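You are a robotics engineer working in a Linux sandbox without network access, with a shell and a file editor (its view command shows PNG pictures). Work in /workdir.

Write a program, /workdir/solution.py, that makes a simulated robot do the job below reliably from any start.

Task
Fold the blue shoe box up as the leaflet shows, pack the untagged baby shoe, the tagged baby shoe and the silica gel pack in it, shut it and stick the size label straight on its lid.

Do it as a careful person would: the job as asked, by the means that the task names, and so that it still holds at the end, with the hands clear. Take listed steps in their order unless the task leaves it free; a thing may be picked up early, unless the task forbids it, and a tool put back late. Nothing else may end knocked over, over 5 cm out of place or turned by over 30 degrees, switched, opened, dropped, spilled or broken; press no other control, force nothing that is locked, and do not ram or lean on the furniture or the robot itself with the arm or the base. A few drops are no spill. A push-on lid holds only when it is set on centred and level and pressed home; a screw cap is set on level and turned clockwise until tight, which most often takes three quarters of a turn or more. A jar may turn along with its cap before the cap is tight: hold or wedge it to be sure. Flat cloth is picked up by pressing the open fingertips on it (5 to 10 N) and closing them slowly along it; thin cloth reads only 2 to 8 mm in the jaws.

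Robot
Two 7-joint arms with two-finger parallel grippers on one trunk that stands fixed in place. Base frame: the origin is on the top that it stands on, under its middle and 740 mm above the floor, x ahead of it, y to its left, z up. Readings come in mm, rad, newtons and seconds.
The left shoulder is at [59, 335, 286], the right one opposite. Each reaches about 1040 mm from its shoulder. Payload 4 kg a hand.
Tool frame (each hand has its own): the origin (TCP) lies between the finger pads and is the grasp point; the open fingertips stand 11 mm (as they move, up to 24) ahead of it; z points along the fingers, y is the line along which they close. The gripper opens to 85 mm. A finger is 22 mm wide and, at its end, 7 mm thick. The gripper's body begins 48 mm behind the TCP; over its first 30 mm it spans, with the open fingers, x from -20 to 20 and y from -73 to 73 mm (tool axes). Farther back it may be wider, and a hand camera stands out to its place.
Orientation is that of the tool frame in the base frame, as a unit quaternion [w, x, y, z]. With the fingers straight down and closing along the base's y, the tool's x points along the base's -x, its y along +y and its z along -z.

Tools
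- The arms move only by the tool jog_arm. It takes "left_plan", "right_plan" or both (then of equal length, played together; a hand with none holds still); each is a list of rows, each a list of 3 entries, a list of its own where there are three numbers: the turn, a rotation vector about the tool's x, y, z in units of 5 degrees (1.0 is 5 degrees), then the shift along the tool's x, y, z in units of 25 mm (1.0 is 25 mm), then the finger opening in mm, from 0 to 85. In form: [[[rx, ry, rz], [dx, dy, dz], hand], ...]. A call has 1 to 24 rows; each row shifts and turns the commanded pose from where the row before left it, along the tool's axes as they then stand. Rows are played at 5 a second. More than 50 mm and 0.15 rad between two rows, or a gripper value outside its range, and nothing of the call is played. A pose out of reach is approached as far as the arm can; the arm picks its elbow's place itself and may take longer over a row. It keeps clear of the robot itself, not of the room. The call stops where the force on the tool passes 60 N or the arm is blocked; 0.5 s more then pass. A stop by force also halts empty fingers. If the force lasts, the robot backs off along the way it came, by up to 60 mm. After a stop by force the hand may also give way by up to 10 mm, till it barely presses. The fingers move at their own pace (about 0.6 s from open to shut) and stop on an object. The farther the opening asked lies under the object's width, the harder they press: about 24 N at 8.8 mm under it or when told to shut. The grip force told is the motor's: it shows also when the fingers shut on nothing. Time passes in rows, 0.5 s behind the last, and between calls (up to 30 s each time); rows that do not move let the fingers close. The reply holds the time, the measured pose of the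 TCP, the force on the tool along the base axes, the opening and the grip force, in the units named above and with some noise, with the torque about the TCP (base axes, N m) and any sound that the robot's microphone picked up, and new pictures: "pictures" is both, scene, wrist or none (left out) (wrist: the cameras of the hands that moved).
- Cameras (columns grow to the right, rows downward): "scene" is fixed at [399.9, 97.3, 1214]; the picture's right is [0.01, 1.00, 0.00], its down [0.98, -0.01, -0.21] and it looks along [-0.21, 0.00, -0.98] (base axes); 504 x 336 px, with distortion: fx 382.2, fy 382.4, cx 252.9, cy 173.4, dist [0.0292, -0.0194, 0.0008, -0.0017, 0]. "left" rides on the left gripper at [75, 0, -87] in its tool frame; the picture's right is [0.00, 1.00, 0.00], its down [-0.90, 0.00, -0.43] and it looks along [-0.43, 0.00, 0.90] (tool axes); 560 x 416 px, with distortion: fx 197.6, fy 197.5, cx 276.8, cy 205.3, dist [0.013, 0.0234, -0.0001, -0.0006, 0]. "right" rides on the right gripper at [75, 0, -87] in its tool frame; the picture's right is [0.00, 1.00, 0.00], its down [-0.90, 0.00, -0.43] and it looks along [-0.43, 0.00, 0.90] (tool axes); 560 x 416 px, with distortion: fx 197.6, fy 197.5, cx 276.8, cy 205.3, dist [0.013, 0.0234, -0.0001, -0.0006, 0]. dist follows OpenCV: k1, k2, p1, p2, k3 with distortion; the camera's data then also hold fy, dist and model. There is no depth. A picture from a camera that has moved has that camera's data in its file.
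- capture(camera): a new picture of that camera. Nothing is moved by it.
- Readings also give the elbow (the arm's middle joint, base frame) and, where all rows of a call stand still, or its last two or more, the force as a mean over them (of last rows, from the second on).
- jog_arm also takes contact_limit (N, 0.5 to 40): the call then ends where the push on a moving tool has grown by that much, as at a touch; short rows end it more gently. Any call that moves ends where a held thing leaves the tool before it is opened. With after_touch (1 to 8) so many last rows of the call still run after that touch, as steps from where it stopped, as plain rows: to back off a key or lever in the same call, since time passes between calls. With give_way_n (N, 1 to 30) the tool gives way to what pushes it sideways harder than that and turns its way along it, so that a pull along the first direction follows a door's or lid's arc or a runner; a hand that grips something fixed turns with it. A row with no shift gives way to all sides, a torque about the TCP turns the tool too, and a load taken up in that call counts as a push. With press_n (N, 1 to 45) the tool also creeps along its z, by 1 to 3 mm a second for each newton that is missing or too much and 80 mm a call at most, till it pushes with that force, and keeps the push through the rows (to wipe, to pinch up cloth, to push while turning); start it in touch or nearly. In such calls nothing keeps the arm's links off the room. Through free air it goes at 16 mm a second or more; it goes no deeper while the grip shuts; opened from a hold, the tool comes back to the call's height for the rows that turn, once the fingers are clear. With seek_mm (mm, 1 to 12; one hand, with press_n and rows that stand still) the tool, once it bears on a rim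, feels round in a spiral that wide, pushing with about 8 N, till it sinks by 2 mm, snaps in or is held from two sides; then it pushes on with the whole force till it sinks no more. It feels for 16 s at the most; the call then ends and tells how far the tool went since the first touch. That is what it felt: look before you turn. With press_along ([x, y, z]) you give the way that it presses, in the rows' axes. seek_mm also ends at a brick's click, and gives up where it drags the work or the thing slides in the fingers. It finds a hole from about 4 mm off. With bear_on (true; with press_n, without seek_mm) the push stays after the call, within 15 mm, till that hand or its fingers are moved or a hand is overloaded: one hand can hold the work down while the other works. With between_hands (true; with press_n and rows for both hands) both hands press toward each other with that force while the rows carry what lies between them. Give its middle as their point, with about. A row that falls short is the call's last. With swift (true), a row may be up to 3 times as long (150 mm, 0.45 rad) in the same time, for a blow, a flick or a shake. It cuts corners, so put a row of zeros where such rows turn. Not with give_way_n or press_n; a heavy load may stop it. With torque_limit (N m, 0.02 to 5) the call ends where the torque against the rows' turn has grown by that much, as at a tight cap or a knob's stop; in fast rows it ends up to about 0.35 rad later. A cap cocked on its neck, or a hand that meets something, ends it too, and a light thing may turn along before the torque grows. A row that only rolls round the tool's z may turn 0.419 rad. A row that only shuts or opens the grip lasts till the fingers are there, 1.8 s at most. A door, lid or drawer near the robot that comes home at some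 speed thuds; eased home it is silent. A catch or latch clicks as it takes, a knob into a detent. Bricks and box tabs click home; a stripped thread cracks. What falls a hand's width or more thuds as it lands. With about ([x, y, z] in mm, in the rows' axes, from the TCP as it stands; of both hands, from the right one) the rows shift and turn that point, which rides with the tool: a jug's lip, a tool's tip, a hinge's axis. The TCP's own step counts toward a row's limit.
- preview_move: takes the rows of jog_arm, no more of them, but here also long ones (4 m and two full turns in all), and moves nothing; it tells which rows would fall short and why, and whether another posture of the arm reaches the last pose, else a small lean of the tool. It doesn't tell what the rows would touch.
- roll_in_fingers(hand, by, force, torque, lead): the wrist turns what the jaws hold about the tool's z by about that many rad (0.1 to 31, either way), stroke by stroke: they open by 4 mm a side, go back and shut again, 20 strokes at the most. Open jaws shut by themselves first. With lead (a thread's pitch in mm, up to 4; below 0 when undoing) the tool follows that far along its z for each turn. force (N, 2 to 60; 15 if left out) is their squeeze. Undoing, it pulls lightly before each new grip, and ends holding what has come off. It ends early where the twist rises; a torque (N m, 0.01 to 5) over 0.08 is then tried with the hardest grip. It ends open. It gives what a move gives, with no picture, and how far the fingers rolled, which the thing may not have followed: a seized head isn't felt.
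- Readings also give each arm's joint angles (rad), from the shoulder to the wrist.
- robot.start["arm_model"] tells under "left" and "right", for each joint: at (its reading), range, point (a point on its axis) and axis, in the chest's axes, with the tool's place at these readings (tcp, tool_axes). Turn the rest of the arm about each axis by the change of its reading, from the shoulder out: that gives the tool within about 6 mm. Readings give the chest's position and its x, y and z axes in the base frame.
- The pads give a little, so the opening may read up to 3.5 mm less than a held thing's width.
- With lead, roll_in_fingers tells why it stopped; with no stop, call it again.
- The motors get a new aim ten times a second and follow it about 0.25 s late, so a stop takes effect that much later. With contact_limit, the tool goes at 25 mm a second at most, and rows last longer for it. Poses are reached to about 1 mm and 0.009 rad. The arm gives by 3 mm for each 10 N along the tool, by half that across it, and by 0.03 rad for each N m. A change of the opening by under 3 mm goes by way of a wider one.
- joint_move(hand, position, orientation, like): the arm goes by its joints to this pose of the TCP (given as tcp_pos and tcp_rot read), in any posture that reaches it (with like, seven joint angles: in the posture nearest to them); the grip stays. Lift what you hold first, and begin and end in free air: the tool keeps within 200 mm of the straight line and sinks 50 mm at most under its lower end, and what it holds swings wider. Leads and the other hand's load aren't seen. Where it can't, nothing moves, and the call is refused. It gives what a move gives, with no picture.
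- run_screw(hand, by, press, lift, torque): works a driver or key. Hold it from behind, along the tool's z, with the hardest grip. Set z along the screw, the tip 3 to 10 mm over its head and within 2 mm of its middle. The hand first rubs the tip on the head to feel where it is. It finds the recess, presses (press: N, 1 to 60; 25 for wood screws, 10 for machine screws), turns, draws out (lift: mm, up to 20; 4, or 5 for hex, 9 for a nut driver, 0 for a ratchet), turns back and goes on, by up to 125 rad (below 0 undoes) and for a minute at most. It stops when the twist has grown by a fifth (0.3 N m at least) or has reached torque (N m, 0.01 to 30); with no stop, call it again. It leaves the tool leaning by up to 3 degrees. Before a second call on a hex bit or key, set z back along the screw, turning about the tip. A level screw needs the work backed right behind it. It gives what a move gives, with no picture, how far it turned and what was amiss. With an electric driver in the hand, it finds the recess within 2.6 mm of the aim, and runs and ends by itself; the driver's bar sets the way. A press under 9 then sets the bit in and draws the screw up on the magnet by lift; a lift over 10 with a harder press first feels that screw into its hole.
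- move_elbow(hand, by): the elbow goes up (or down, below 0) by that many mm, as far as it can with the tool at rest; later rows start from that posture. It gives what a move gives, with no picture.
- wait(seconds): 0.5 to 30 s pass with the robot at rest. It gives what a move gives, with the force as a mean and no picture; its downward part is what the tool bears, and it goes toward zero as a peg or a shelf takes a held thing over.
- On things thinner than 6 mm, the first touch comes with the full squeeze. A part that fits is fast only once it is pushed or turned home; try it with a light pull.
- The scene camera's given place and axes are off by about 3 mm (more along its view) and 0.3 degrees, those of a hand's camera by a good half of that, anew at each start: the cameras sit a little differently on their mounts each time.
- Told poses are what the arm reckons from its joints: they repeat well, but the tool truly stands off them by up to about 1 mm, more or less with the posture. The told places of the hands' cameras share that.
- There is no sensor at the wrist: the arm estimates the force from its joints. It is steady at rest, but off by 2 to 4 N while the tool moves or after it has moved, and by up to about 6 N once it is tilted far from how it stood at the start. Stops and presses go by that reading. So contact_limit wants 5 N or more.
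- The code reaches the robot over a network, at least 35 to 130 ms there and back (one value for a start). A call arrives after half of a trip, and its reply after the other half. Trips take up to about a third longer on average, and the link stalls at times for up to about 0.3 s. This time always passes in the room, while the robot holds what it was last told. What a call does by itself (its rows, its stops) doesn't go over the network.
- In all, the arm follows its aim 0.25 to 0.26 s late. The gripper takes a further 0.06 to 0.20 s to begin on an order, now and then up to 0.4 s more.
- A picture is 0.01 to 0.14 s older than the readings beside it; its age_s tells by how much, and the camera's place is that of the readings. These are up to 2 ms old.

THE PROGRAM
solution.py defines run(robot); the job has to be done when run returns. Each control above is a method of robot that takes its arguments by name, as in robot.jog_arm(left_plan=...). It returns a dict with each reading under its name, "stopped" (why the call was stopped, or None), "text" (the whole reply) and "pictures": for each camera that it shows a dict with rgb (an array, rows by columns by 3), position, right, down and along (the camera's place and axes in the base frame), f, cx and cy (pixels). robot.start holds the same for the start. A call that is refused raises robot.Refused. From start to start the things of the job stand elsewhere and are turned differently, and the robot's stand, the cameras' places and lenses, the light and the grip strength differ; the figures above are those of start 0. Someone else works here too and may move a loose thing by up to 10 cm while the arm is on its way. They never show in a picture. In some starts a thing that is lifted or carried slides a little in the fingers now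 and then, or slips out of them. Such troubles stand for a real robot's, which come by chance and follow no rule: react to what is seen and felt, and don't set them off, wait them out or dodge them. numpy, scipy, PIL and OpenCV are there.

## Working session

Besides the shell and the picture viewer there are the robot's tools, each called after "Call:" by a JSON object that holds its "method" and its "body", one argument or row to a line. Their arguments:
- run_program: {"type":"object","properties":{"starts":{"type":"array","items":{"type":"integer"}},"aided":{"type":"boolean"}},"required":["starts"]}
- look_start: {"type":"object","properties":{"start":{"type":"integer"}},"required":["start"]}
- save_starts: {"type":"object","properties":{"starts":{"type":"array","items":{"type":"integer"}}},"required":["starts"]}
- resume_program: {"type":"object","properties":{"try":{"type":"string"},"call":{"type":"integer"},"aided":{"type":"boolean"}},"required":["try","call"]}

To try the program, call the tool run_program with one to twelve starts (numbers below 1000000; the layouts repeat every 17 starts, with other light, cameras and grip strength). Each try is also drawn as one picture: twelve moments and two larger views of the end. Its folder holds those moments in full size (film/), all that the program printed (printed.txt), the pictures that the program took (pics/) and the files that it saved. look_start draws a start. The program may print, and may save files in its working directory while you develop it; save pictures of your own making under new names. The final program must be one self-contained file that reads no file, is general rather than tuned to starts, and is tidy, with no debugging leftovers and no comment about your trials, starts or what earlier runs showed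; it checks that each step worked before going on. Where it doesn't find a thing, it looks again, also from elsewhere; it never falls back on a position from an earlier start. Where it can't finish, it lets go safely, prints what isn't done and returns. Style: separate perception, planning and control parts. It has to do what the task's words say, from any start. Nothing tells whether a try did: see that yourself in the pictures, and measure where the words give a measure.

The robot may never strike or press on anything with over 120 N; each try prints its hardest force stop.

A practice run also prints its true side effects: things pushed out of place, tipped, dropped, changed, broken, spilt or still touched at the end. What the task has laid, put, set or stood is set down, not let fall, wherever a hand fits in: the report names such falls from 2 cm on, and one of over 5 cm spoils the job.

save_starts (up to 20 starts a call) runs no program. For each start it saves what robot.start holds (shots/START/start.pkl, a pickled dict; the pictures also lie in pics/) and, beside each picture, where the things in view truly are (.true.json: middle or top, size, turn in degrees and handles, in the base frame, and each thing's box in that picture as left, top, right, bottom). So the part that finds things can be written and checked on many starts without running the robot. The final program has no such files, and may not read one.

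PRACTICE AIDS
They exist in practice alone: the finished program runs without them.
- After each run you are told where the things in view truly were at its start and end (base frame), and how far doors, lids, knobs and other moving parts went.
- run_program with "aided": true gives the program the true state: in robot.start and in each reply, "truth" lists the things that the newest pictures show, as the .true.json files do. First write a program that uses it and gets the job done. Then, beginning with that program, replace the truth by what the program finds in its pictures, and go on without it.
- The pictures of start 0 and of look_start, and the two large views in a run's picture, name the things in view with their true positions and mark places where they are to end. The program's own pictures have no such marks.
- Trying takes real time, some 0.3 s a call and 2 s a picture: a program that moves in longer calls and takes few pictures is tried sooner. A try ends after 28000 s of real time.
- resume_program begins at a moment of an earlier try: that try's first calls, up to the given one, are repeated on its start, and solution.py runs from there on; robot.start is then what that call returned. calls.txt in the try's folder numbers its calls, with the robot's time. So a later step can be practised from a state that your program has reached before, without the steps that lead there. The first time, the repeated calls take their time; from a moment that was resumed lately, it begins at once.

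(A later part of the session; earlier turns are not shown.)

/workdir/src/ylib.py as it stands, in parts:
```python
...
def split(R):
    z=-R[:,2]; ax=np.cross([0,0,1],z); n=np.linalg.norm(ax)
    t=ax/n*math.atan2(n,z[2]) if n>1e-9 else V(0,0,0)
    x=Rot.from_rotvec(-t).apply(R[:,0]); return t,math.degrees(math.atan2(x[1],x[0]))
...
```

```bash
cd /workdir; python build.py --final --out final_check.py; awk '{ if (length($0)>120) c++; if (length($0)>130) d++; if (length($0)>140) e++ } END {print c, d, e}' final_check.py; cat > unused.py <<'E'
import ast,re,collections
src=open('/workdir/final_check.py').read(); t=ast.parse(src)
words=collections.Counter(re.findall(r'[A-Za-z_][A-Za-z_0-9]*',src))
for n in ast.walk(t):
    if isinstance(n,(ast.FunctionDef,ast.ClassDef)) and words[n.name]<2: print('unused',n.name)
    if isinstance(n,ast.FunctionDef):
        body=ast.get_source_segment(src,n); w=collections.Counter(re.findall(r'[A-Za-z_][A-Za-z_0-9]*',body))
        for a in n.args.args:
            if w[a.arg]<2 and a.arg!='self': print('unused arg',n.name,a.arg)
        for m in ast.walk(n):
            if isinstance(m,ast.Name) and isinstance(m.ctx,ast.Store) and w[m.id]<2 and m.id!='_': print('unused local',n.name,m.id)
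for n in t.body:
    if isinstance(n,ast.Assign):
        for m in ast.walk(n):
            if isinstance(m,ast.Name) and isinstance(m.ctx,ast.Store) and words[m.id]<2: print('unused const',m.id)
    if isinstance(n,(ast.Import,ast.ImportFrom)):
        for a in n.names:
            if words[(a.asname or a.name)]<2: print('unused import',a.name)
E
python unused.py; cat build.py
```

```text
2747 lines
60 17 
unused local patches count
unused __add__
import sys,os,base64,pickle,zlib,argparse
a=argparse.ArgumentParser(); a.add_argument('--final',action='store_true'); a.add_argument('--assist',action='store_true'); a.add_argument('--noretry',action='store_true')
a.add_argument('--run'); a.add_argument('--first',type=int,default=0); a.add_argument('--last',type=int,default=10); a.add_argument('--extra'); a.add_argument('--out',default='solution.py'); a=a.parse_args()
src=''.join(open('/workdir/p/'+f).read().strip('\n')+'\n\n\n' for f in sorted(os.listdir('/workdir/p')) if f.endswith('.py')).rstrip('\n')+'\n'
if not a.final:
    st=None
    if a.run:
        z=open(f'/workdir/runs/{a.run}/state{a.first}.z','rb').read(); st=base64.b64encode(z).decode(); print('resume',a.run,'call',pickle.loads(zlib.decompress(z))['n'])
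    src+=f'\nASSIST={a.assist}; RETRY={not a.noretry}; FIRST={a.first}; LAST={a.last}; STATE={st!r}\n'+open('/workdir/dev/addon.py').read()+(open(a.extra).read() if a.extra else '')
compile(src,'s','exec'); open('/workdir/'+a.out,'w').write(src); print(len(src.split('\n')),'lines')
```

```bash
cd /workdir; cat p/c1_room.py; sed -n '1,/^def flap_script/p' p/c2_scripts.py; cat p/c3_places.py
```

```text
# ======================================================================================
# Planning: free space and routes
# ======================================================================================

class Solids:
    """Things to keep clear of."""

    def __init__(self, blocks=(), rods=(), clutter=None):
        self.blocks = list(blocks)          # (middle, axes, half sizes)
        self.rods = list(rods)              # (one end, other end, radius)
        self.clutter = clutter              # a TableMap, or None

    def __add__(self, more):
        return Solids(self.blocks + more.blocks, self.rods + more.rods, self.clutter or more.clutter)

    def distance(self, points):
        nearest = np.full(len(points), 1e3) if self.clutter is None else self.clutter.to_clutter(points)
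        for middle, axes, half in self.blocks:
            beyond = np.abs((points - middle) @ axes) - half
            nearest = np.minimum(nearest, norm(np.maximum(beyond, 0)) + np.minimum(beyond.max(1), 0))
        for one, two, radius in self.rods:
            share = np.clip((points - one) @ (two - one) / max(1., (two - one) @ (two - one)), 0, 1)
            nearest = np.minimum(nearest, norm(points - one - share[:, None] * (two - one)) - radius)
        return nearest

    def clearance(self, middles, radii=0.):
        return (self.distance(middles) - radii).min()


STAND = Solids([(vec(-19, 0, 99), np.eye(3), vec(81, 25, 9))], STAND_RODS)
TABLE_TOP = Solids([(vec(0, 0, -500), np.eye(3), vec(3000, 3000, 500))])


def thing_solids(name, frame):
    return Solids([(frame.place(middle), spin(frame.yaw), vec(*size) / 2) for middle, size in thing_blocks(name)])


def box_solids(frame, folds):
    blocks = []
    for name, (R, shift) in panel_poses(folds).items():
        low, high = np.min(PANELS[name][3], 0), np.max(PANELS[name][3], 0)
        blocks.append((frame.place(R @ vec(*(low + high) / 2, CARD / 2) + shift), spin(frame.yaw) @ R,
                       vec(*(high - low), CARD) / 2))
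    return Solids(blocks)


def arm_solids(hand, way, elbow=None):
    return Solids(rods=[(middle, middle, radius) for middle, radius in zip(*whole_arm(hand, way, elbow))])


def box_cloud(states):
    """Points on the box's outlines, for each of these sets of crease angles."""
    points = [outline + (np.roll(outline, -1, 0) - outline) * share for folds in states
              for outline in panel_outlines(folds).values() for share in np.arange(8) / 8]
    return thinned(np.vstack(points))[0]


def thinned(points, radii=None):
    """Keep one point in each small cell."""
    radii = np.zeros(len(points)) if radii is None else radii
    _, keep = np.unique(np.round(np.column_stack([points / 12, radii / 6])), axis=0, return_index=True)
    return points[keep], radii[keep]


def tilt_and_yaw(R):
    """An orientation as a turn about a level axis after a turn about the vertical."""
    axis = np.cross([0, 0, 1], -R[:, 2])
    tilt = axis / max(norm(axis), 1e-9) * math.atan2(norm(axis), -R[2, 2])
    camera = Rotation.from_rotvec(-tilt).apply(R[:, 0])
    return tilt, math.degrees(math.atan2(camera[1], camera[0]))


def swing_round(hand, start, goal, bulge, long_way):
    """Rows that take the wrist round the shoulder from one waypoint to another, turning the hand."""
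    (tilt0, yaw0), (tilt1, yaw1) = tilt_and_yaw(start.R), tilt_and_yaw(goal.R)
    turn = wrap(yaw1 - yaw0)
    turn -= math.copysign(360, turn) * long_way
    wrists = [way.p - WRIST_TO_TCP * way.R[:, 2] - SHOULDER[hand] for way in (start, goal)]
    radius = [norm(wrist[:2]) for wrist in wrists]
    heading = [math.degrees(math.atan2(wrist[1], wrist[0])) for wrist in wrists]

    def at(share):
        R = Rotation.from_rotvec(tilt0 + (tilt1 - tilt0) * share).as_matrix() @ down(yaw0 + turn * share)
        out = np.interp(share, [0, 1], radius) + bulge * sin(180 * share)
        p = SHOULDER[hand] + spin(np.interp(share, [0, 1], heading))[:, 0] * out + WRIST_TO_TCP * R[:, 2]
        return Way(vec(p[0], p[1], start.p[2] + (goal.p[2] - start.p[2]) * share), R, goal.width)

    probe = [at(share) for share in np.linspace(0, 1, 17)]
    effort = np.cumsum([0] + [max(norm(b.p - a.p) / 42, Rotation.from_matrix(a.R.T @ b.R).magnitude() / 0.135, 1e-6)
                              for a, b in zip(probe, probe[1:])])
    shares = np.interp(np.linspace(0, effort[-1], math.ceil(effort[-1]) + 1), effort, np.linspace(0, 1, 17))
    return in_rows(start, [at(share).paced(49) for share in shares[1:]])


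def routes(hand, start, roll, goal, solids, other_arm, load=None):
    """Cost and rows of some ways from start to goal, the shortest that is in reach and clear of the solids first.

    `load` holds the middles (tool frame) and radii of spheres round a carried thing, which is kept low.
    """
    def clearances(ways):
        middles, radii = arm_cloud(hand, ways)
        if load is not None:
            middles = np.vstack([middles] + [load[0] @ way.R.T + way.p for way in ways])
            radii = np.concatenate([radii] + [load[1]] * len(ways))
        return vec(solids.clearance(middles, radii), other_arm.clearance(middles, radii))

    def reach(ways):
        p, R = stacked(ways)
        rolls = np.unwrap(np.append(roll, arm_posture(hand, p, R)[2]), period=360)
        return vec(reach_margin(hand, p, R).min(), elbow_lean(hand, p, R).min()), np.abs(rolls[1:]).max()

    room = np.min([(30, 75), clearances([start]) - 3, clearances([goal]) - 3], 0)
    wanted, unchecked, checked = np.minimum((0, 70), reach([start, goal])[0]), [], []
    for height, bulge in itertools.product((0, 160, 230, 300, 360, 440), (0, 110, 220, -90)):
        if 0 < height <= min(start.p[2], goal.p[2]):
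            continue
        one, two = (way.shifted((0, 0, max(0, height - way.p[2]))) for way in (start, goal))
        for long_way in (False, True):
            path = in_rows(start, [one] * int(height > start.p[2])) + swing_round(hand, one, two, bulge, long_way)
            path += in_rows(two, [goal] * int(height > goal.p[2]))
            margins, most_roll = reach(path)
            cost = len(path) + np.maximum(0, wanted - margins) @ (2, 0.1) + 2 * max(0, most_roll - 170)
            unchecked.append((cost + (0 if load is None else max(0, height - 160) / 4), path))
            if most_roll < 170:
                break
    for cost, path in sorted(unchecked, key=by_cost):
        while checked and checked[0][0] <= cost:
            yield checked.pop(0)
        checked = sorted(checked + [(cost + np.maximum(0, room - clearances(path)) @ (3, 1.2), path)], key=by_cost)
    yield from checked


def gap_between(paths):
    """How near the two arms come while the hands follow their paths together."""
    gaps = []
    for row in range(max(map(len, paths.values()))):
        (one, one_radii), (two, two_radii) = (whole_arm(hand, path[min(row, len(path) - 1)]) for hand, path in paths.items())
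        gaps.append((norm(one[:, None] - two) - one_radii[:, None] - two_radii).min())
    return min(gaps)

# ======================================================================================
# Planning: the moves that fold the box
#
# All are given in the box's frame, for a working hand on its +u side and a holding hand that comes
# from the other side; `on_side` mirrors them.
# ======================================================================================

OUT, IN = 0, 180                            # azimuths on the working hand's side
UPRIGHT = down(FRONT)
WALL_MIDDLE = 104.5                         # u of a finished side wall


def on_side(side, way):
    return way if side > 0 else way._replace(p=way.p * (-1, 1, 1), R=way.R * np.outer((-1, 1, 1), (1, -1, 1)))


class Script(NamedTuple):
    """Named runs of waypoints for the two hands, and the edge that the working hand lifts first."""
    work: dict
    hold: dict = {}
    edge: object = None

    def ways(self):
        """All waypoints of the working hand and of the holding hand."""
        return sum(self.work.values(), self.edge.ways() if self.edge else []), sum(self.hold.values(), [])


class Crease:
    """Places measured outward from a crease; the jaws close across it.

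    A flat panel is lifted by pushing the outer finger against its free edge and swinging it up by
    friction. It springs back part of the way, which leaves room for the finger to run under it.
    """

    def __init__(self, point, azimuth, length, camera):
        self.point, self.azimuth, self.length, self.R = vec(*point, 0), azimuth, length, down(camera)
        self.out = spin(azimuth)[:, 0]
        self.outer = 1 if self.R[:, 1] @ self.out > 0 else -1

    def finger(self, out, z, tilt, width=55, which=1, **pace):
        """The tip of the outer finger (which = 1) or the inner one (-1) at this place."""
        return tips_at(self.point + self.out * out + (0, 0, z), lean(self.azimuth, tilt) @ self.R, width,
                       which * self.outer, **pace)

    def jaws(self, out, z, width, tilt=0, **pace):
        return tcp_at(self.point + self.out * out + (0, 0, z), lean(self.azimuth, tilt) @ self.R, width, **pace)

    def above(self):
        return self.finger(self.length + 9, 120, 6)

    def at_edge(self, out, z, level, **pace):
        """The deeper the outer finger reaches, the more the hand leans, so that the inner one clears the card."""
        return self.finger(out, z, 5 - 1.5 * level, **pace)

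    def beside(self, level=0):
        return [self.at_edge(self.length + 9, 15, level), self.at_edge(self.length + 9, level, level, step=6)]

    def against(self, out, level):
        return self.at_edge(out, level, level, step=5)

    def arc(self, edge, squeeze, level=0):
        """Swing up the edge that was felt at `edge`, pressed in by `squeeze`."""
        angles = (1.5, 3.5, 6, 10, 15, 21, 28, 35, 42, 50, 58)[:11 if self.length > 76 else 10]
        radii = self.length - np.interp(angles, [0, 12, 40, 70], [squeeze, squeeze + 1.5, squeeze + 1.5, 5])
        ways = [self.at_edge(edge - self.length + radius * cos(angle), radius * sin(angle) + level + 0.7, level)
                for angle, radius in zip(angles, radii)]
        off, angle = self.length + 16, angles[-1] - 5
        return ways + [self.finger(off * cos(angle), off * sin(angle), 10), self.finger(self.length + 9, 45, 20)]

    def ramp(self):
        """Run the outer finger under the lifted panel and stand it up between the jaws."""
        scale = self.length / 75
        return [self.finger(self.length + 1, 6, 20, step=20), self.finger(self.length - 11, 7, 20),
                self.finger(43.5 * scale, 25 * scale, 20, step=12), self.finger(23.5 * scale, 38 * scale, 15, step=15),
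                self.finger(9.5, 42 * scale, 5)]

    def ways(self):
        return [self.above()] + self.beside() + self.arc(self.length, 5)


def tip_corner(R):
    """How far the lowest corner of the shut fingertips lies under their middle."""
    return 11 * abs(R[2, 0]) + 7 * abs(R[2, 1])


def pressing(point, R, depth=3):
    """Shut fingertips that come down on the flat card, and leave it again."""
    over, near = tips_at((*point, 110), R, 0), tips_at((*point, 14), R, 0)
    return {'start': [over], 'press': [near, tips_at((*point, -depth), R, 0, step=6)],
            'leave': [near.paced(8), over]}


def wall_grip(z, width, v=-5, **pace):
    return tcp_at((min(WALL_MIDDLE, 109.8 - width / 2), v, z), UPRIGHT, width, **pace)


def front_wall_script():
    """The wall is folded far over and held there, so that it springs back to about upright."""
    wall = Crease((80, -66.5), FRONT, 75, OUT)

    def over(angle):
        return wall.finger(60 * cos(angle) + 1.5 * sin(angle), 1.5 + 60 * sin(angle) - 1.5 * cos(angle), 0)

    return Script({'fold': [wall.finger(83, 45, 20), *wall.ramp(), wall.finger(-10, 58, 0, step=15),
                            *map(over, (110, 120, 130, 136, 142, 148, 154))],
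                   'leave': [*map(over, (140, 125, 110, 95)), wall.jaws(0, 64, 40, rows=2), wall.jaws(0, 125, 40)]},
                  pressing((-22, 20), lean(IN, 15) @ lean(BACK, 6) @ UPRIGHT, depth=12),
                  Crease((45, -66.5), FRONT, 75, OUT))


def back_wall_script():
    """The wall is raised by its ear, which the hand then keeps to hold the box."""
    ear = Crease((105, 97), OUT, 63, BACK)

    def held(wall, fold, rise=0):
        turn = lean(FRONT, wall) @ lean(OUT, 90 - fold)
        return tips_at(vec(105, 66.5, 1.5 + rise) + turn @ (0, 6.5, 36), turn @ lean(BACK, 50) @ down(BACK), 0)

    loose = held(88, 55, 3).opened(24)
    return Script({'pinch': [*ear.ramp(), ear.jaws(0, 56, 20, rows=2), held(0, 90).opened(20, 1), held(0, 90).opened(0)],
                   'raise': [*(held(wall, 90) for wall in (3, 7, 12, 18, 25, 33, 41, 48)),
                             *map(held, (55, 62, 68, 74, 79, 85, 90), (85, 78, 71, 64, 58, 55, 55))],
                   'bear': [held(90, 55, -9).paced(4)],
                   'leave': [held(88, 55, 3).paced(4), *(held(88, fold, 3) for fold in (75, 100, 80, 60)),
                             loose, loose.drawn_back(110), tips_at((200, -20, 130), lean(OUT, 15) @ UPRIGHT, 0)]},
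                  pressing((-50, 28), lean(FRONT, 15) @ UPRIGHT), ear)


def ears_script(back_ear_out, low=16):
    """Both ears of a side are pushed far in, so that they stay across the end of the floor."""
    def tips(u, v, z, out, forward, **pace):
        return tips_at((u, v, z), lean(FRONT, forward) @ lean(OUT, out) @ UPRIGHT, 0, **pace)

    def behind_ear(angle, z=low, radius=42, gap=15):
        return tips(105 + radius * cos(angle) + gap * sin(angle), -67.5 + radius * sin(angle) - gap * cos(angle), z,
                    25, -8 * max(0, angle - 60) / 90)

    def astride(u, v, width, z=46, **pace):
        """The jaws astride the front wall, the outer finger at (u, v)."""
        return Crease((u, 0), FRONT, 0, OUT).finger(-v, z, 0, width, **pace)

    if back_ear_out:
        behind = [(200, 0, 110, 30, 0), (195, 45, 40, 47, 0), (195, 92, 24, 47, 0), (158, 90, 22, 47, 0),
                  (157, 70, 22, 47, 0), (155, 50, 22, 47, 0), (148, 32, 22, 45, 8), (132, 20, 24, 35, 14),
                  (112, 16, 28, 25, 18), (90, 20, 32, 20, 22)]
    else:
        behind = [(190, 5, 110, 15, 20), (170, 38, 26, 15, 20), (150, 30, 24, 15, 20), (132, 20, 24, 15, 20),
                  (112, 16, 28, 15, 20), (90, 20, 32, 15, 22)]
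    return Script({
        'start': [tips(*behind[0])],
        'back': [*(tips(*place) for place in behind[1:]), tips(74, 32, 36, 15, 24), tips(66, 44, 38, 15, 25),
                 tips(65, 47, 38, 15, 25, rows=5), tips(80, 15, 45, 15, 22), tips(90, 0, 95, 15, 15),
                 tips(170, -70, 120, 20, 0), behind_ear(-40, 110, 50, 30)],
        'front': [behind_ear(-40, 110, 50, 30), behind_ear(-40, low, 50, 30),
                  *map(behind_ear, (*range(-30, 121, 15), 105, 90, 75, 60)), behind_ear(60, 100, gap=28),
                  astride(165, -84, 58, 110)],
        'squeeze': [astride(165, -84, 58), astride(108, -84, 58, step=12), astride(106, -68.5, 45, rows=2),
                    astride(72, -68.5, 45, step=12), astride(72, -68.5, 30), astride(72, -68.5, 16, rows=4)],
        'leave': [astride(72, -68.5, 30), astride(72, -68.5, 45, rows=2), astride(104, -68.5, 45, step=12),
                  astride(130, -78, 54, step=12), astride(134, -78, 54, 120)]})


def side_wall_script():
    """The side panel is raised by its inner wall, which is then rolled in over the ears and squeezed flat."""
    inner, middle = Crease((186.5, -5), OUT, 79, FRONT), Crease((0, -5), OUT, 0, FRONT)

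    def carried(angle, width=0, **pace):
        tilt, grip = 10 * (angle - 20) / 68, 56 - 3 * (angle - 20) / 68
        return middle.jaws(108 + 81.8 * cos(angle + 1) - grip * sin(tilt), 1.5 + 81.8 * sin(angle + 1) + grip * cos(tilt),
                           width, -tilt, **pace)

    def pushing(u, z, tilt, width, **pace):
        return middle.finger(u, z, tilt, width, which=-1, **pace)

    return Script({
        'pinch': [inner.finger(80, 6, 20, step=20), inner.finger(67, 7, 20), inner.finger(45, 30, 20, step=12),
                  inner.finger(22, 52, 15, step=15), inner.finger(3, 62, 5), carried(20, 20, rows=2), carried(20, rows=3)],
        'raise': [*map(carried, (28, 36, 45, 54, 63, 72, 80, 86, 89, 89, 89))],
        'let go': [carried(89, 40, rows=2), inner.jaws(-60, 135, 60), inner.jaws(-30, 130, 60), inner.jaws(0, 120, 60),
                   inner.jaws(10, 175, 60), inner.jaws(70, 170, 0, 15)],
        'tip in': [pushing(235, 95, 15, 0), pushing(175, 95, 15, 0, step=20), pushing(135, 105, 15, 0, step=15),
                   pushing(105, 110, 12, 0, step=15), pushing(84, 104, 8, 0, step=12), pushing(70, 92, 0, 0, step=12),
                   pushing(66, 82, -8, 0, rows=3)],
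        'straddle': [*(pushing(66, 82, -8, width) for width in range(6, 73, 6)), pushing(66, 80, 0, 72),
                     pushing(66, 78, 8, 72)],
        'roll': [pushing(*place) for place in ((66, 78, 12, 62), (66, 77, 12, 53), (66, 76, 12, 45), (66, 72, 10, 44),
                                               (66, 66, 8, 44), (67, 60, 6, 43))],
        'flatten': [pushing(*place) for place in ((69, 54, 4, 41), (72, 48, 2, 38), (76, 43, 0, 34), (80, 39, 0, 30),
                                                  (85, 36, 0, 25), (90, 34, 0, 20), (95, 33, 0, 15))]},
        edge=Crease((186.5, 20), OUT, 79, FRONT))


def latch_press(width, depth):
    """With the jaws set to this width, press the wall's top down with the palm."""
    return [wall_grip(36, 13.5, rows=2), wall_grip(36, width, rows=3), wall_grip(depth, width, step=8),
            wall_grip(depth, width)]


LID_CREASE = vec(0, 66.5 + 75.5 * cos(85), 1.5 + 75.5 * sin(85))     # with the back wall at 85 degrees
LID_OPEN = -5                               # the open lid's usual lean toward the front, from the vertical


def flap_script(slant=LID_OPEN):

# ======================================================================================
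# Planning: where the box stands for each stretch of the job
# ======================================================================================

FACING = 90                                 # the box's yaw with its lid toward the robot


def hand_on(frame, side):
    return 'left' if side * sin(frame.yaw) > 0 else 'right'


def short(wanted, margin):
    return max(0., wanted - margin)


def lack(weight, wanted, margin):
    return weight * short(wanted, margin) if margin > -25 else math.inf


def arm_margin(hand, p, R, spans=((0, 0),)):
    """How well an arm reaches all these poses, the last joint's range included.

    `spans` lists the first and last index of each run of poses that the arm has to follow without a break.
    """
    rolls = arm_posture(hand, p, R)[2]
    ends = np.unwrap(rolls, period=360)[np.array(spans)]
    ends -= 360 * np.round(ends.mean(1, keepdims=True) / 360)
    return min(reach_margin(hand, p, R).min(), 2 * (172 - np.abs(np.append(rolls, ends)).max()))


def awkwardness(hand, ways, solids, clear=12):
    """A cost for waypoints near the limits of the arm or near solids."""
    return short(25, arm_margin(hand, *stacked(ways))) + 3 * short(clear, solids.clearance(*hand_cloud(ways)))


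class Stretch:
    """What some scripts need of the box's place: reach, room, and the table under the points they press on.

    At the points in `brinks` a finger works beside the card, on the table or beyond it, but not at its edge.
    `skew` is the cost of each degree by which the box does not face the robot.
    """

    def __init__(self, side, scripts, states, feet, brinks=(), skew=0.):
        self.side, self.skew = side, skew
        self.feet, self.brinks = (vec(*((u * side, v, 0) for u, v in points)).reshape(-1, 3) for points in (feet, brinks))
        ways, self.spans, self.pairs = {1: [], -1: []}, {1: [], -1: []}, []
        for worker, script in scripts:
            work, hold = ([on_side(worker, way) for way in run] for run in script.ways())
            for own, run in ((worker, work), (-worker, hold)):
                if run:
                    rows = in_rows(run[0], run)
                    self.spans[own].append((len(ways[own]), len(ways[own]) + len(rows) - 1))
                    ways[own] += rows
            if hold:
                self.pairs += [{worker: one, -worker: two} for one, two in [(work[0], hold[0]), *itertools.product(work[::5], hold[2:3])]]
        self.poses = {own: stacked(run) for own, run in ways.items()}
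        self.hands = thinned(*hand_cloud(ways[1] + ways[-1]))
        self.box = box_cloud(states)

    def costs(self, frame, table):
        """What the table and the robot itself make a place cost, the cheapest to reckon first."""
        yield self.skew * short(abs(wrap(frame.yaw - FACING)), 10)
        yield lack(2, 30, table.inside(frame.place(self.feet)).min())
        yield sum(2 * short(30, abs(inside + 4)) for inside in table.inside(frame.place(self.brinks)))
        for own, (p, R) in self.poses.items():
            margin = arm_margin(hand_on(frame, own), frame.place(p), spin(frame.yaw) @ R, self.spans[own])
            yield lack(1, 25, margin) + 3 * short(-9, margin)
        yield self.crowding(frame, STAND, self.box[self.box[:, 2] > 10])
        yield self.crowding(frame, Solids(clutter=table), self.box, trust=0.65)
        gap = min((gap_between({hand_on(frame, own): [frame.way(way)] for own, way in pair.items()}) for pair in self.pairs), default=50)
        yield short(25, gap) + 4 * short(-5, gap)

    def crowding(self, frame, solids, box, trust=1.):
        """Solids that may be thought larger than they are up where the hands pass are trusted less."""
        to_box = solids.clearance(frame.place(box))
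        to_hands = 15 - trust * short(15, solids.clearance(frame.place(self.hands[0]), self.hands[1]))
        return lack(3, 20, to_box) + lack(3, 15, to_hands) + 5 * max(short(8, to_box), short(0, to_hands))


def first_stretch(side):
    return Stretch(side, [(side, front_wall_script()), (-side, back_wall_script()), (side, ears_script(True)),
                          (side, side_wall_script())],
                   [{'front': 86, 'back': angle} for angle in (0, 8, 16, 25, 40, 60, 85)],
                   [(-22, 10), (WALL_MIDDLE, -5), (-180, 90), (250, 35)], [(45, -141.5)])


def second_stretch(side):
    holding = Script({'hold': [wall_grip(z, 30, 0) for z in (55, 130)]})
    return Stretch(side, [(side, ears_script(False)), (side, side_wall_script()), (-side, holding)],
                   [{**WALLS_UP, **side_folded(-side)}], [(WALL_MIDDLE, -5), (-WALL_MIDDLE, -5), (250, 35)])


def last_stretch(side):
    inside = Script({'in': [tips_at((u, 0, 40), down(OUT), 22) for u in (-70, 70)]})
    return Stretch(side, [(side, lid_script()), (-side, flap_script()), (side, wing_script()), (-side, wing_script()),
                          (side, inside), (-side, inside)], [OPEN_BOX], [(108, -40), (-108, -40)], skew=0.7)


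def frames_along(corners):
    path = []
    for one, two in zip(corners, corners[1:]):
        steps = math.ceil(one.distance(two) / 20)
        path += [one.toward(two, (i + 1) / steps) for i in range(steps)]
    return path


def slide_path(start, goal, cloud, room):
    """How much room is missing on the roomiest of a few ways to slide the box, and its frames."""
    wanted = min(15, room.clearance(start.place(cloud)) - 2)
    best = (math.inf, None)
    for corners in ((start, goal), (start, goal._replace(yaw=start.yaw), goal), (start, start._replace(x=goal.x), goal),
                    (start, start._replace(y=goal.y), goal), (start, start._replace(yaw=goal.yaw), goal)):
        path = frames_along(corners)
        missing = short(wanted, min((room.clearance(frame.place(cloud)) for frame in path), default=wanted))
        best = min(best, (missing, path), key=by_cost)
        if missing == 0:
            break
    return best


TIGHT = 150                                 # from this cost on, the best place is sought more finely


class Placing(NamedTuple):
    """A stretch, the frames through which the box is slid for it, and what is done with each thing beforehand."""
    stretch: Stretch
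    path: list
    options: dict


class Option(NamedTuple):
    """A thing is left, or moved by some action. Its frame is then this one, or None if it is set aside."""
    effort: float
    frame: object
    action: object = None


def staying(things):
    return {name: [Option(0, frame)] for name, frame in things.items()}


def room_amid(things, table):
    return sum((thing_solids(name, frame) for name, frame in things.items() if frame), Solids(clutter=table))


def choose_place(stretches, box, folds, table, options):
    """The best placing for one of the stretches, given the options for each thing on the table."""
    def cost_of(stretch, place, name, option):
        return option.effort + (stretch.crowding(place, thing_solids(name, option.frame), stretch.box) if option.frame else 0)

    def improved(least, best, places, stretches):
        for place, stretch in itertools.product(sorted(places, key=box.distance), stretches):
            cost, chosen = box.distance(place) / 25 + 10 * (place is not box), {}
            for more in stretch.costs(place, table):
                cost += more
                if cost >= least:
                    break
            for name, each in options.items():
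                if cost < least:
                    more, chosen[name] = min(((cost_of(stretch, place, name, option), option) for option in each), key=by_cost)
                    cost += more
            if cost < least:
                room = room_amid({name: option.frame for name, option in chosen.items()}, table)
                missing, path = slide_path(box, place, cloud, room)
                if missing < 12 and cost + 3 * missing < least:
                    least, best = cost + 3 * missing, Placing(stretch, path, chosen)
        return least, best

    cloud = box_cloud([folds])
    grid = itertools.product(range(250, 640, 15), range(-400, 401, 25), range(-60, 61, 10))
    least, best = improved(1000, None, [box] + [Frame(x, y, wrap(10 * round(box.yaw / 10) + turn)) for x, y, turn in grid], stretches)
    if best is None:
        raise Trouble('there is no place where both arms can work on the box')
    if least > TIGHT and best.path:
        grid = itertools.product(range(-25, 26, 5), range(-24, 25, 6), range(-9, 10, 3))
        least, best = improved(least, best, [Frame(*vec(*best.path[-1]) + shift) for shift in grid], [best.stretch])
    return best


BLANK_MIDDLE, BLANK_RADIUS = Frame(0, 63, 0), 292       # the circle round the flat blank


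def faces_away(box):
    return abs(wrap(box.yaw - FACING)) > 75


def choose_pivot(box, table, things):
    """The point about which the blank is best turned round."""
    def cost(point):
        gaps = {name: thing_solids(name, frame).clearance(point[None]) for name, frame in things.items()}
        return (norm(point - box.frame(BLANK_MIDDLE).origin) / 25 + short(150, table.inside(point))
                + 3 * short(BLANK_RADIUS + 15, min(gaps.pop(LABEL), table.to_clutter(point[None])[0]))
                + sum(min(30, 3 * short(BLANK_RADIUS + 15, gap)) for gap in gaps.values()))

    return min((vec(x, y, 0) for x in range(220, 460, 10) for y in range(-350, 351, 10)), key=cost)


def turning_path(box, pivot):
    """The frames through which the blank's middle is brought to the pivot and its lid turned toward the robot."""
    middle = box.frame(BLANK_MIDDLE)
    path = frames_along((middle, Frame(*pivot[:2], box.yaw), Frame(*pivot[:2], FACING)))
    return [frame.frame(BLANK_MIDDLE.inverse()) for frame in path]


def pushers(path, room):
    """For each hand, the waypoints (box's frame) with which the flat blank is best pressed and slid along a path."""
    def ranked(hand, side):
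        choices = []
        for (u, v), camera, tilt in itertools.product(((140, 10), (90, 20), (30, 20), (70, 105), (60, 200)),
                                                      (FRONT, OUT, BACK), (0, 15, -15, 28, -28)):
            R = lean(FRONT, tilt) @ down(camera)
            press = {name: [on_side(side, way) for way in run] for name, run in pressing((u, v), R, 3 - tip_corner(R)).items()}
            low = [frame.way(press['press'][-1]) for frame in path]
            ways = low + [frame.way(press['start'][0]) for frame in (path[0], path[-1])]
            cost = (140 - u) / 20 + abs(tilt) / 3 + abs(camera - FRONT) / 60 + awkwardness(hand, ways, room + STAND, 15) \
                + short(25, room.clutter.inside(stacked(low)[0]).min())
            choices.append((cost, press))
        return sorted(choices, key=by_cost)[:15]

    def cost(pair):
        ends = [[frame.way(press['press'][-1]) for _, press in pair] for frame in (path[0], path[-1])]
        gap = min(gap_between({'left': [left], 'right': [right]}) for left, right in ends)
        crossed = max(right.p[1] - left.p[1] for left, right in ends)
        return (pair[0][0] + pair[1][0] + 1.5 * short(60, gap) + 2 * short(20, gap) + short(crossed, -40) / 3
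                + short(260, norm(ends[0][0].p - ends[0][1].p)) / 12)

    pairs = [pair for side in (1, -1) for pair in itertools.product(ranked('left', side), ranked('right', -side))]
    return dict(zip(HANDS, (press for _, press in min(pairs, key=cost))))
```

```bash
cd /workdir; cp -r p p_070pre; cat > wrap.py <<'E'
import tokenize,io,ast,glob,sys
W=120
def once(src):
    lines=src.split('\n'); stack=[]; cands={}; prev=None; infs=0
    toks=list(tokenize.generate_tokens(io.StringIO(src).readline))
    for k,t in enumerate(toks):
        if t.type==tokenize.FSTRING_START: infs+=1
        if prev is not None and stack and not (infs and t.type!=tokenize.FSTRING_START) and prev.end[0]==t.start[0] and t.type not in(tokenize.NL,tokenize.COMMENT):
            kind=None
            if t.string=='for' : kind=0
            elif t.string in('if','else','and','or'): kind=1
            elif prev.string==',' and t.string not in ')]}': kind=1
            elif t.string in('+',) and prev.string not in '(,[': kind=2
            elif t.string in('*','@') and prev.string not in '(,[' and lines[t.start[0]-1][t.end[1]]==' ': kind=3
            if kind is not None:
                r,c=stack[-1]; rest=lines[r-1][c+1:].strip()
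                ind=c+1 if rest else len(lines[r])-len(lines[r].lstrip())
                cands.setdefault(t.start[0],[]).append((len(stack),kind,t.start[1],ind))
        if t.type==tokenize.FSTRING_END: infs-=1
        if t.type==tokenize.OP and t.string in '([{' and not infs: stack.append(t.start)
        if t.type==tokenize.OP and t.string in ')]}' and not infs: stack.pop()
        prev=t
    left=[]
    for i,l in enumerate(lines):
        if len(l)>W:
            ok=[(d+0.3*kind+(0.8 if ind>70 else 0)+(0.5 if col-ind<12 else 0),-col,col,ind) for d,kind,col,ind in cands.get(i+1,[]) if len(l[:col].rstrip())<=W and ind+len(l)-col<=W and col>ind]
            if ok:
                _,_,col,ind=min(ok); lines[i:i+1]=[l[:col].rstrip(),' '*ind+l[col:]]
                print('---'); print(lines[i]); print(lines[i+1]); return '\n'.join(lines),None
            left.append((i+1,l))
    return src,left
for f in sorted(glob.glob('/workdir/p/*.py')):
    src=old=open(f).read()
    while True:
        src,left=once(src)
        if left is not None: break
    assert ast.dump(ast.parse(src))==ast.dump(ast.parse(old)); open(f,'w').write(src)
    for n,l in left: print('LEFT',f[11:],n,l)
E
python wrap.py
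```

```text
---
    to_hand, to_forearm = (np.arccos(np.clip((wrist * axis).sum(-1) / distance, -1, 1))
                           for axis in (R[..., 2], forearm))
LEFT a_geometry.py 277     """The wrist as seen from the shoulder, and the way the forearm points with the elbow up. Works on stacks of poses."""
---
        table_warmth, table_light = np.median([warmth[table], self.light[table]],
                                              1) if table.sum() > 500 else (0.5, 4.6)
---
        profile = self.sample(np.clip(self.colour[colour], -1.5, 1.5),
                              middle[:, None] + normal[:, None] * steps[:, None])
---
        self.latest[camera] = View(camera, picture, self.casts.get(camera, 0), self.mounts,
                                   robot_shape(self.arms, camera))
---
            if len(best) < kept and all(abs(wrap(entry[1].yaw - frame.yaw)) > 20
                                        or norm(entry[1].origin - frame.origin) > 4 * step
---
    labels, count = ndimage.label(ndimage.binary_fill_holes(ndimage.binary_closing(coloured > 0.45 * seen,
                                                                                   np.ones((gap, gap)))))
---
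    cells = [np.nonzero(labels == label)
             for label in np.nonzero(np.bincount(labels.ravel()) * CELL ** 2 > areas[0])[0][1:]]
---
SHOE_FRONT = mirrored((6, 67, 4), (15, 64, 5), (22, 57, 4), (27, 44, 3), (28, 26, 2), (25, 3, 4), (9, 56, 29),
                      (21, 46, 25),
---
        flat = Frame(details['x'], details['y'],
                     details['yaw']).place(brick((-51, 51), (-46, 46), (0,))) + (0, 46 - grip, 0)
---
    return outline * min(1, 0.2 + leather / 0.15) * np.interp(tag, (0.15, 0.65), (0.4, 1) if name == TAGGED
                                                              else (1, 0.25))
---
        seeds, step = [turned_round([middle], 15)
                       for middle in patches(views, 'white', LABEL_HEIGHT, (2500, 16000))[:5]], 12
---
        seeds, step = [turned_round(middle + vec(*shifts), 30)
                       for middle in patches(views, 'orange', 30, (400, 24000), 3)[:4]], 10
---
    return sorted(((found, score_thing(name, found, views)) for found in fits),
                  key=lambda entry: -entry[1] * entry[0].quality ** 0.1)
---
    return [frame.place(brick(*zip(-vec(*size) / 2 - 10, vec(*size) / 2 + 10)) + middle)
            for middle, size in thing_blocks(name)]
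---
        (one, one_radii), (two, two_radii) = (whole_arm(hand, path[min(row, len(path) - 1)])
                                              for hand, path in paths.items())
---
    return Script({'pinch': [*ear.ramp(), ear.jaws(0, 56, 20, rows=2), held(0, 90).opened(20, 1),
                             held(0, 90).opened(0)],
---
        return middle.jaws(108 + 81.8 * cos(angle + 1) - grip * sin(tilt),
                           1.5 + 81.8 * sin(angle + 1) + grip * cos(tilt),
---
                  inner.finger(22, 52, 15, step=15), inner.finger(3, 62, 5), carried(20, 20, rows=2),
                  carried(20, rows=3)],
---
                   'lower': [held(lid, np.interp(lid, [30, 42], [96, 92]))
                             for lid in (*np.arange(slant + 8, 27, 7), 30, 35, 40)],
---
                   'leave': [loose, loose.drawn_back(45),
                             aside._replace(R=lean(FRONT, 40) @ spin(-92) @ lean(OUT, 5) @ down(OUT))]})
---
    return Script({'start': [tips_at((170, -40, 290), lean(FRONT, 10) @ down(-20), 85),
                             astride(41, 57, 85).drawn_back(70)],
---
                       (66, 49, 30, 1), (67.5, 52, 25, 2), (68.5, 56, 20, 1), (69, 62, 17, 2), (70, 74, 16, 1),
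                       (71, 85, 16, 3))],
---
                   'press': [on_lid(115), on_lid(84, step=10), on_lid(72, step=4), on_lid(72, rows=8),
                             on_lid(100, step=10), on_lid(160)]})
---
        self.feet, self.brinks = (vec(*((u * side, v, 0) for u, v in points)).reshape(-1, 3)
                                  for points in (feet, brinks))
---
                self.pairs += [{worker: one, -worker: two}
                               for one, two in [(work[0], hold[0]), *itertools.product(work[::5], hold[2:3])]]
---
        gap = min((gap_between({hand_on(frame, own): [frame.way(way)] for own, way in pair.items()})
                   for pair in self.pairs), default=50)
---
        return option.effort + (stretch.crowding(place, thing_solids(name, option.frame), stretch.box) if option.frame
                                else 0)
---
                    more, chosen[name] = min(((cost_of(stretch, place, name, option), option) for option in each),
                                             key=by_cost)
---
    least, best = improved(1000, None, [box]
                           + [Frame(x, y, wrap(10 * round(box.yaw / 10) + turn)) for x, y, turn in grid], stretches)
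---
            press = {name: [on_side(side, way) for way in run]
                     for name, run in pressing((u, v), R, 3 - tip_corner(R)).items()}
---
            cost = (140 - u) / 20 + abs(tilt) / 3 + abs(camera - FRONT) / 60 + awkwardness(hand, ways, room + STAND,
                                                                                           15) \
---
                point, R = (16 * toes * row, -29.5 - (52 - z) * sin(tilt) / cos(tilt),
                            z), lean(BACK, tilt) @ down(camera)
---
                yield abs(tilt), [tips_at(point, R, width)
                                  for width in (22, 0, 18)], Frame(-21 * toes, 27.2 * row, -90 * toes)
---
        return sum(choose_grasp(name, things[name], choice[0], row, box, around(name)).cost
                   for name, row in choice[1].items())
---
    spots = sorted(((cost(spot), spot)
                    for spot in (vec(x, y, 0) for x in range(0, 850, 40) for y in range(-760, 761, 40))), key=by_cost)
---
        grasps = [Grasp(effort, hand, *ways, frame) for row in (1, -1)
                  for effort, ways, _ in grasp_choices(name, 1, row)]
---
        grasps = [grasp._replace(cost=grasp.cost + awkwardness(hand, grasp.at_thing(frame), around))
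                  for grasp in grasps]
---
            choices.append(grasp._replace(cost=grasp.cost + effort + abs(turn) / 20
                                          + awkwardness(hand, grasp.at_slot(BASE), around)))
---
    return min(((nudge.tilt / 3
                 + awkwardness(nudge.hand, [frame.way(way) for way in (nudge.lower(), *nudge.push())], around), nudge)
---
    return pivot, chosen, np.vstack([frame.place(blank) for frame in path[::3] + path[-1:]]
                                    + [path[-1].place(stretch.hands[0])])
---
        choices.append((cost + 6 + short(10, reach_margin(hand, gate.p, gate.R)),
                        path + straight(gate, goal.paced(35))))
---
        detours = [in_rows(start,
                           [start._replace(p=vec(u, -60, z), width=0), ways[0]._replace(p=vec(u, v, z)), ways[0]])
---
        choices.append(min(((effort + cost(detour, 20) + len(detour) / 4, detour, ways) for detour in detours),
                           key=by_cost))
---
                                     LABEL_HEIGHT + LABEL_OVERHANG * sin(angle) - LABEL_GRIP * sin(slope), width,
                                     rows=rows)
---
            self.over(*spot, 8), self.over(*spot, -4, step=6), self.over(*spot, -4), self.over(*spot, 8, step=6))),
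                self.above()]
---
    for camera, (azimuth, tilt) in itertools.product(range(0, 360, 30),
                                                     [(0, 0), *itertools.product(range(0, 360, 30), (12, 25))]):
---
                        + short(25, arm_margin(hand, *stacked(ways + corners)))
                        + short(60, elbow_lean(hand, *stacked(ways)).min()) / 4
LEFT c4_handling.py 161     """How to make room for the folding: the pivot for turning the blank, if need be, an option for each thing, and the busy points."""
---
        self._jog({hand: straight(self.told[hand],
                                  self.told[hand].shifted((0, 0, max(1, goal.p[2] - self.told[hand].p[2]))))})
---
                 (last.R.T @ (way.p - last.p) / 25).tolist(), float(way.width)]
                for last, way in zip([self.told[hand], *path], path)]
---
        hand, way = viewpoint(point, distance, self.around(), self.arms.told,
                              {hand: self.arms.roll(hand) for hand in HANDS})
---
            goals.update([viewpoint(self.box.place((160 * side, -30, 0)), 230, self.around(),
                                    {hand: self.arms.told[hand]},
---
                seeds = [self.box.frame(Frame(*shift))
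                         for shift in itertools.product((-70, 0, 70), (-70, 0, 70), (-15, 0, 15))]
---
        starts = [Model(model.parts, {**model.details, 'yaw': (yaw, 10), 'y': (y, 6)}) for yaw in (0, -14, 14)
                  for y in (0, 7)]
---
                    self.arms.move(BASE, {hand: [way.opened(way.width), wide, back, back.shifted((0, 0, 60), step=20)]},
                                   touch=20)
---
    arms.move(BASE,
              {hand: [frame.way(press['press'][-1]) for frame in path] + [path[-1].way(way) for way in press['leave']]
---
    stretch, path, _ = choose_place([first_stretch(side) for side in (1, -1)], cell.box, {}, cell.table,
                                    staying(cell.things))
---
    Crew(cell, -side, None).move([wall_grip(36, 14, rows=2), wall_grip(60, 14, rows=2), wall_grip(60, 30, rows=2),
                                  wall_grip(140, 30)])
---
        arms.move(cell.box, {crew.worker: [on_side(crew.side, way) for name in names for way in script.work[name]]
                             for crew in wings})
```

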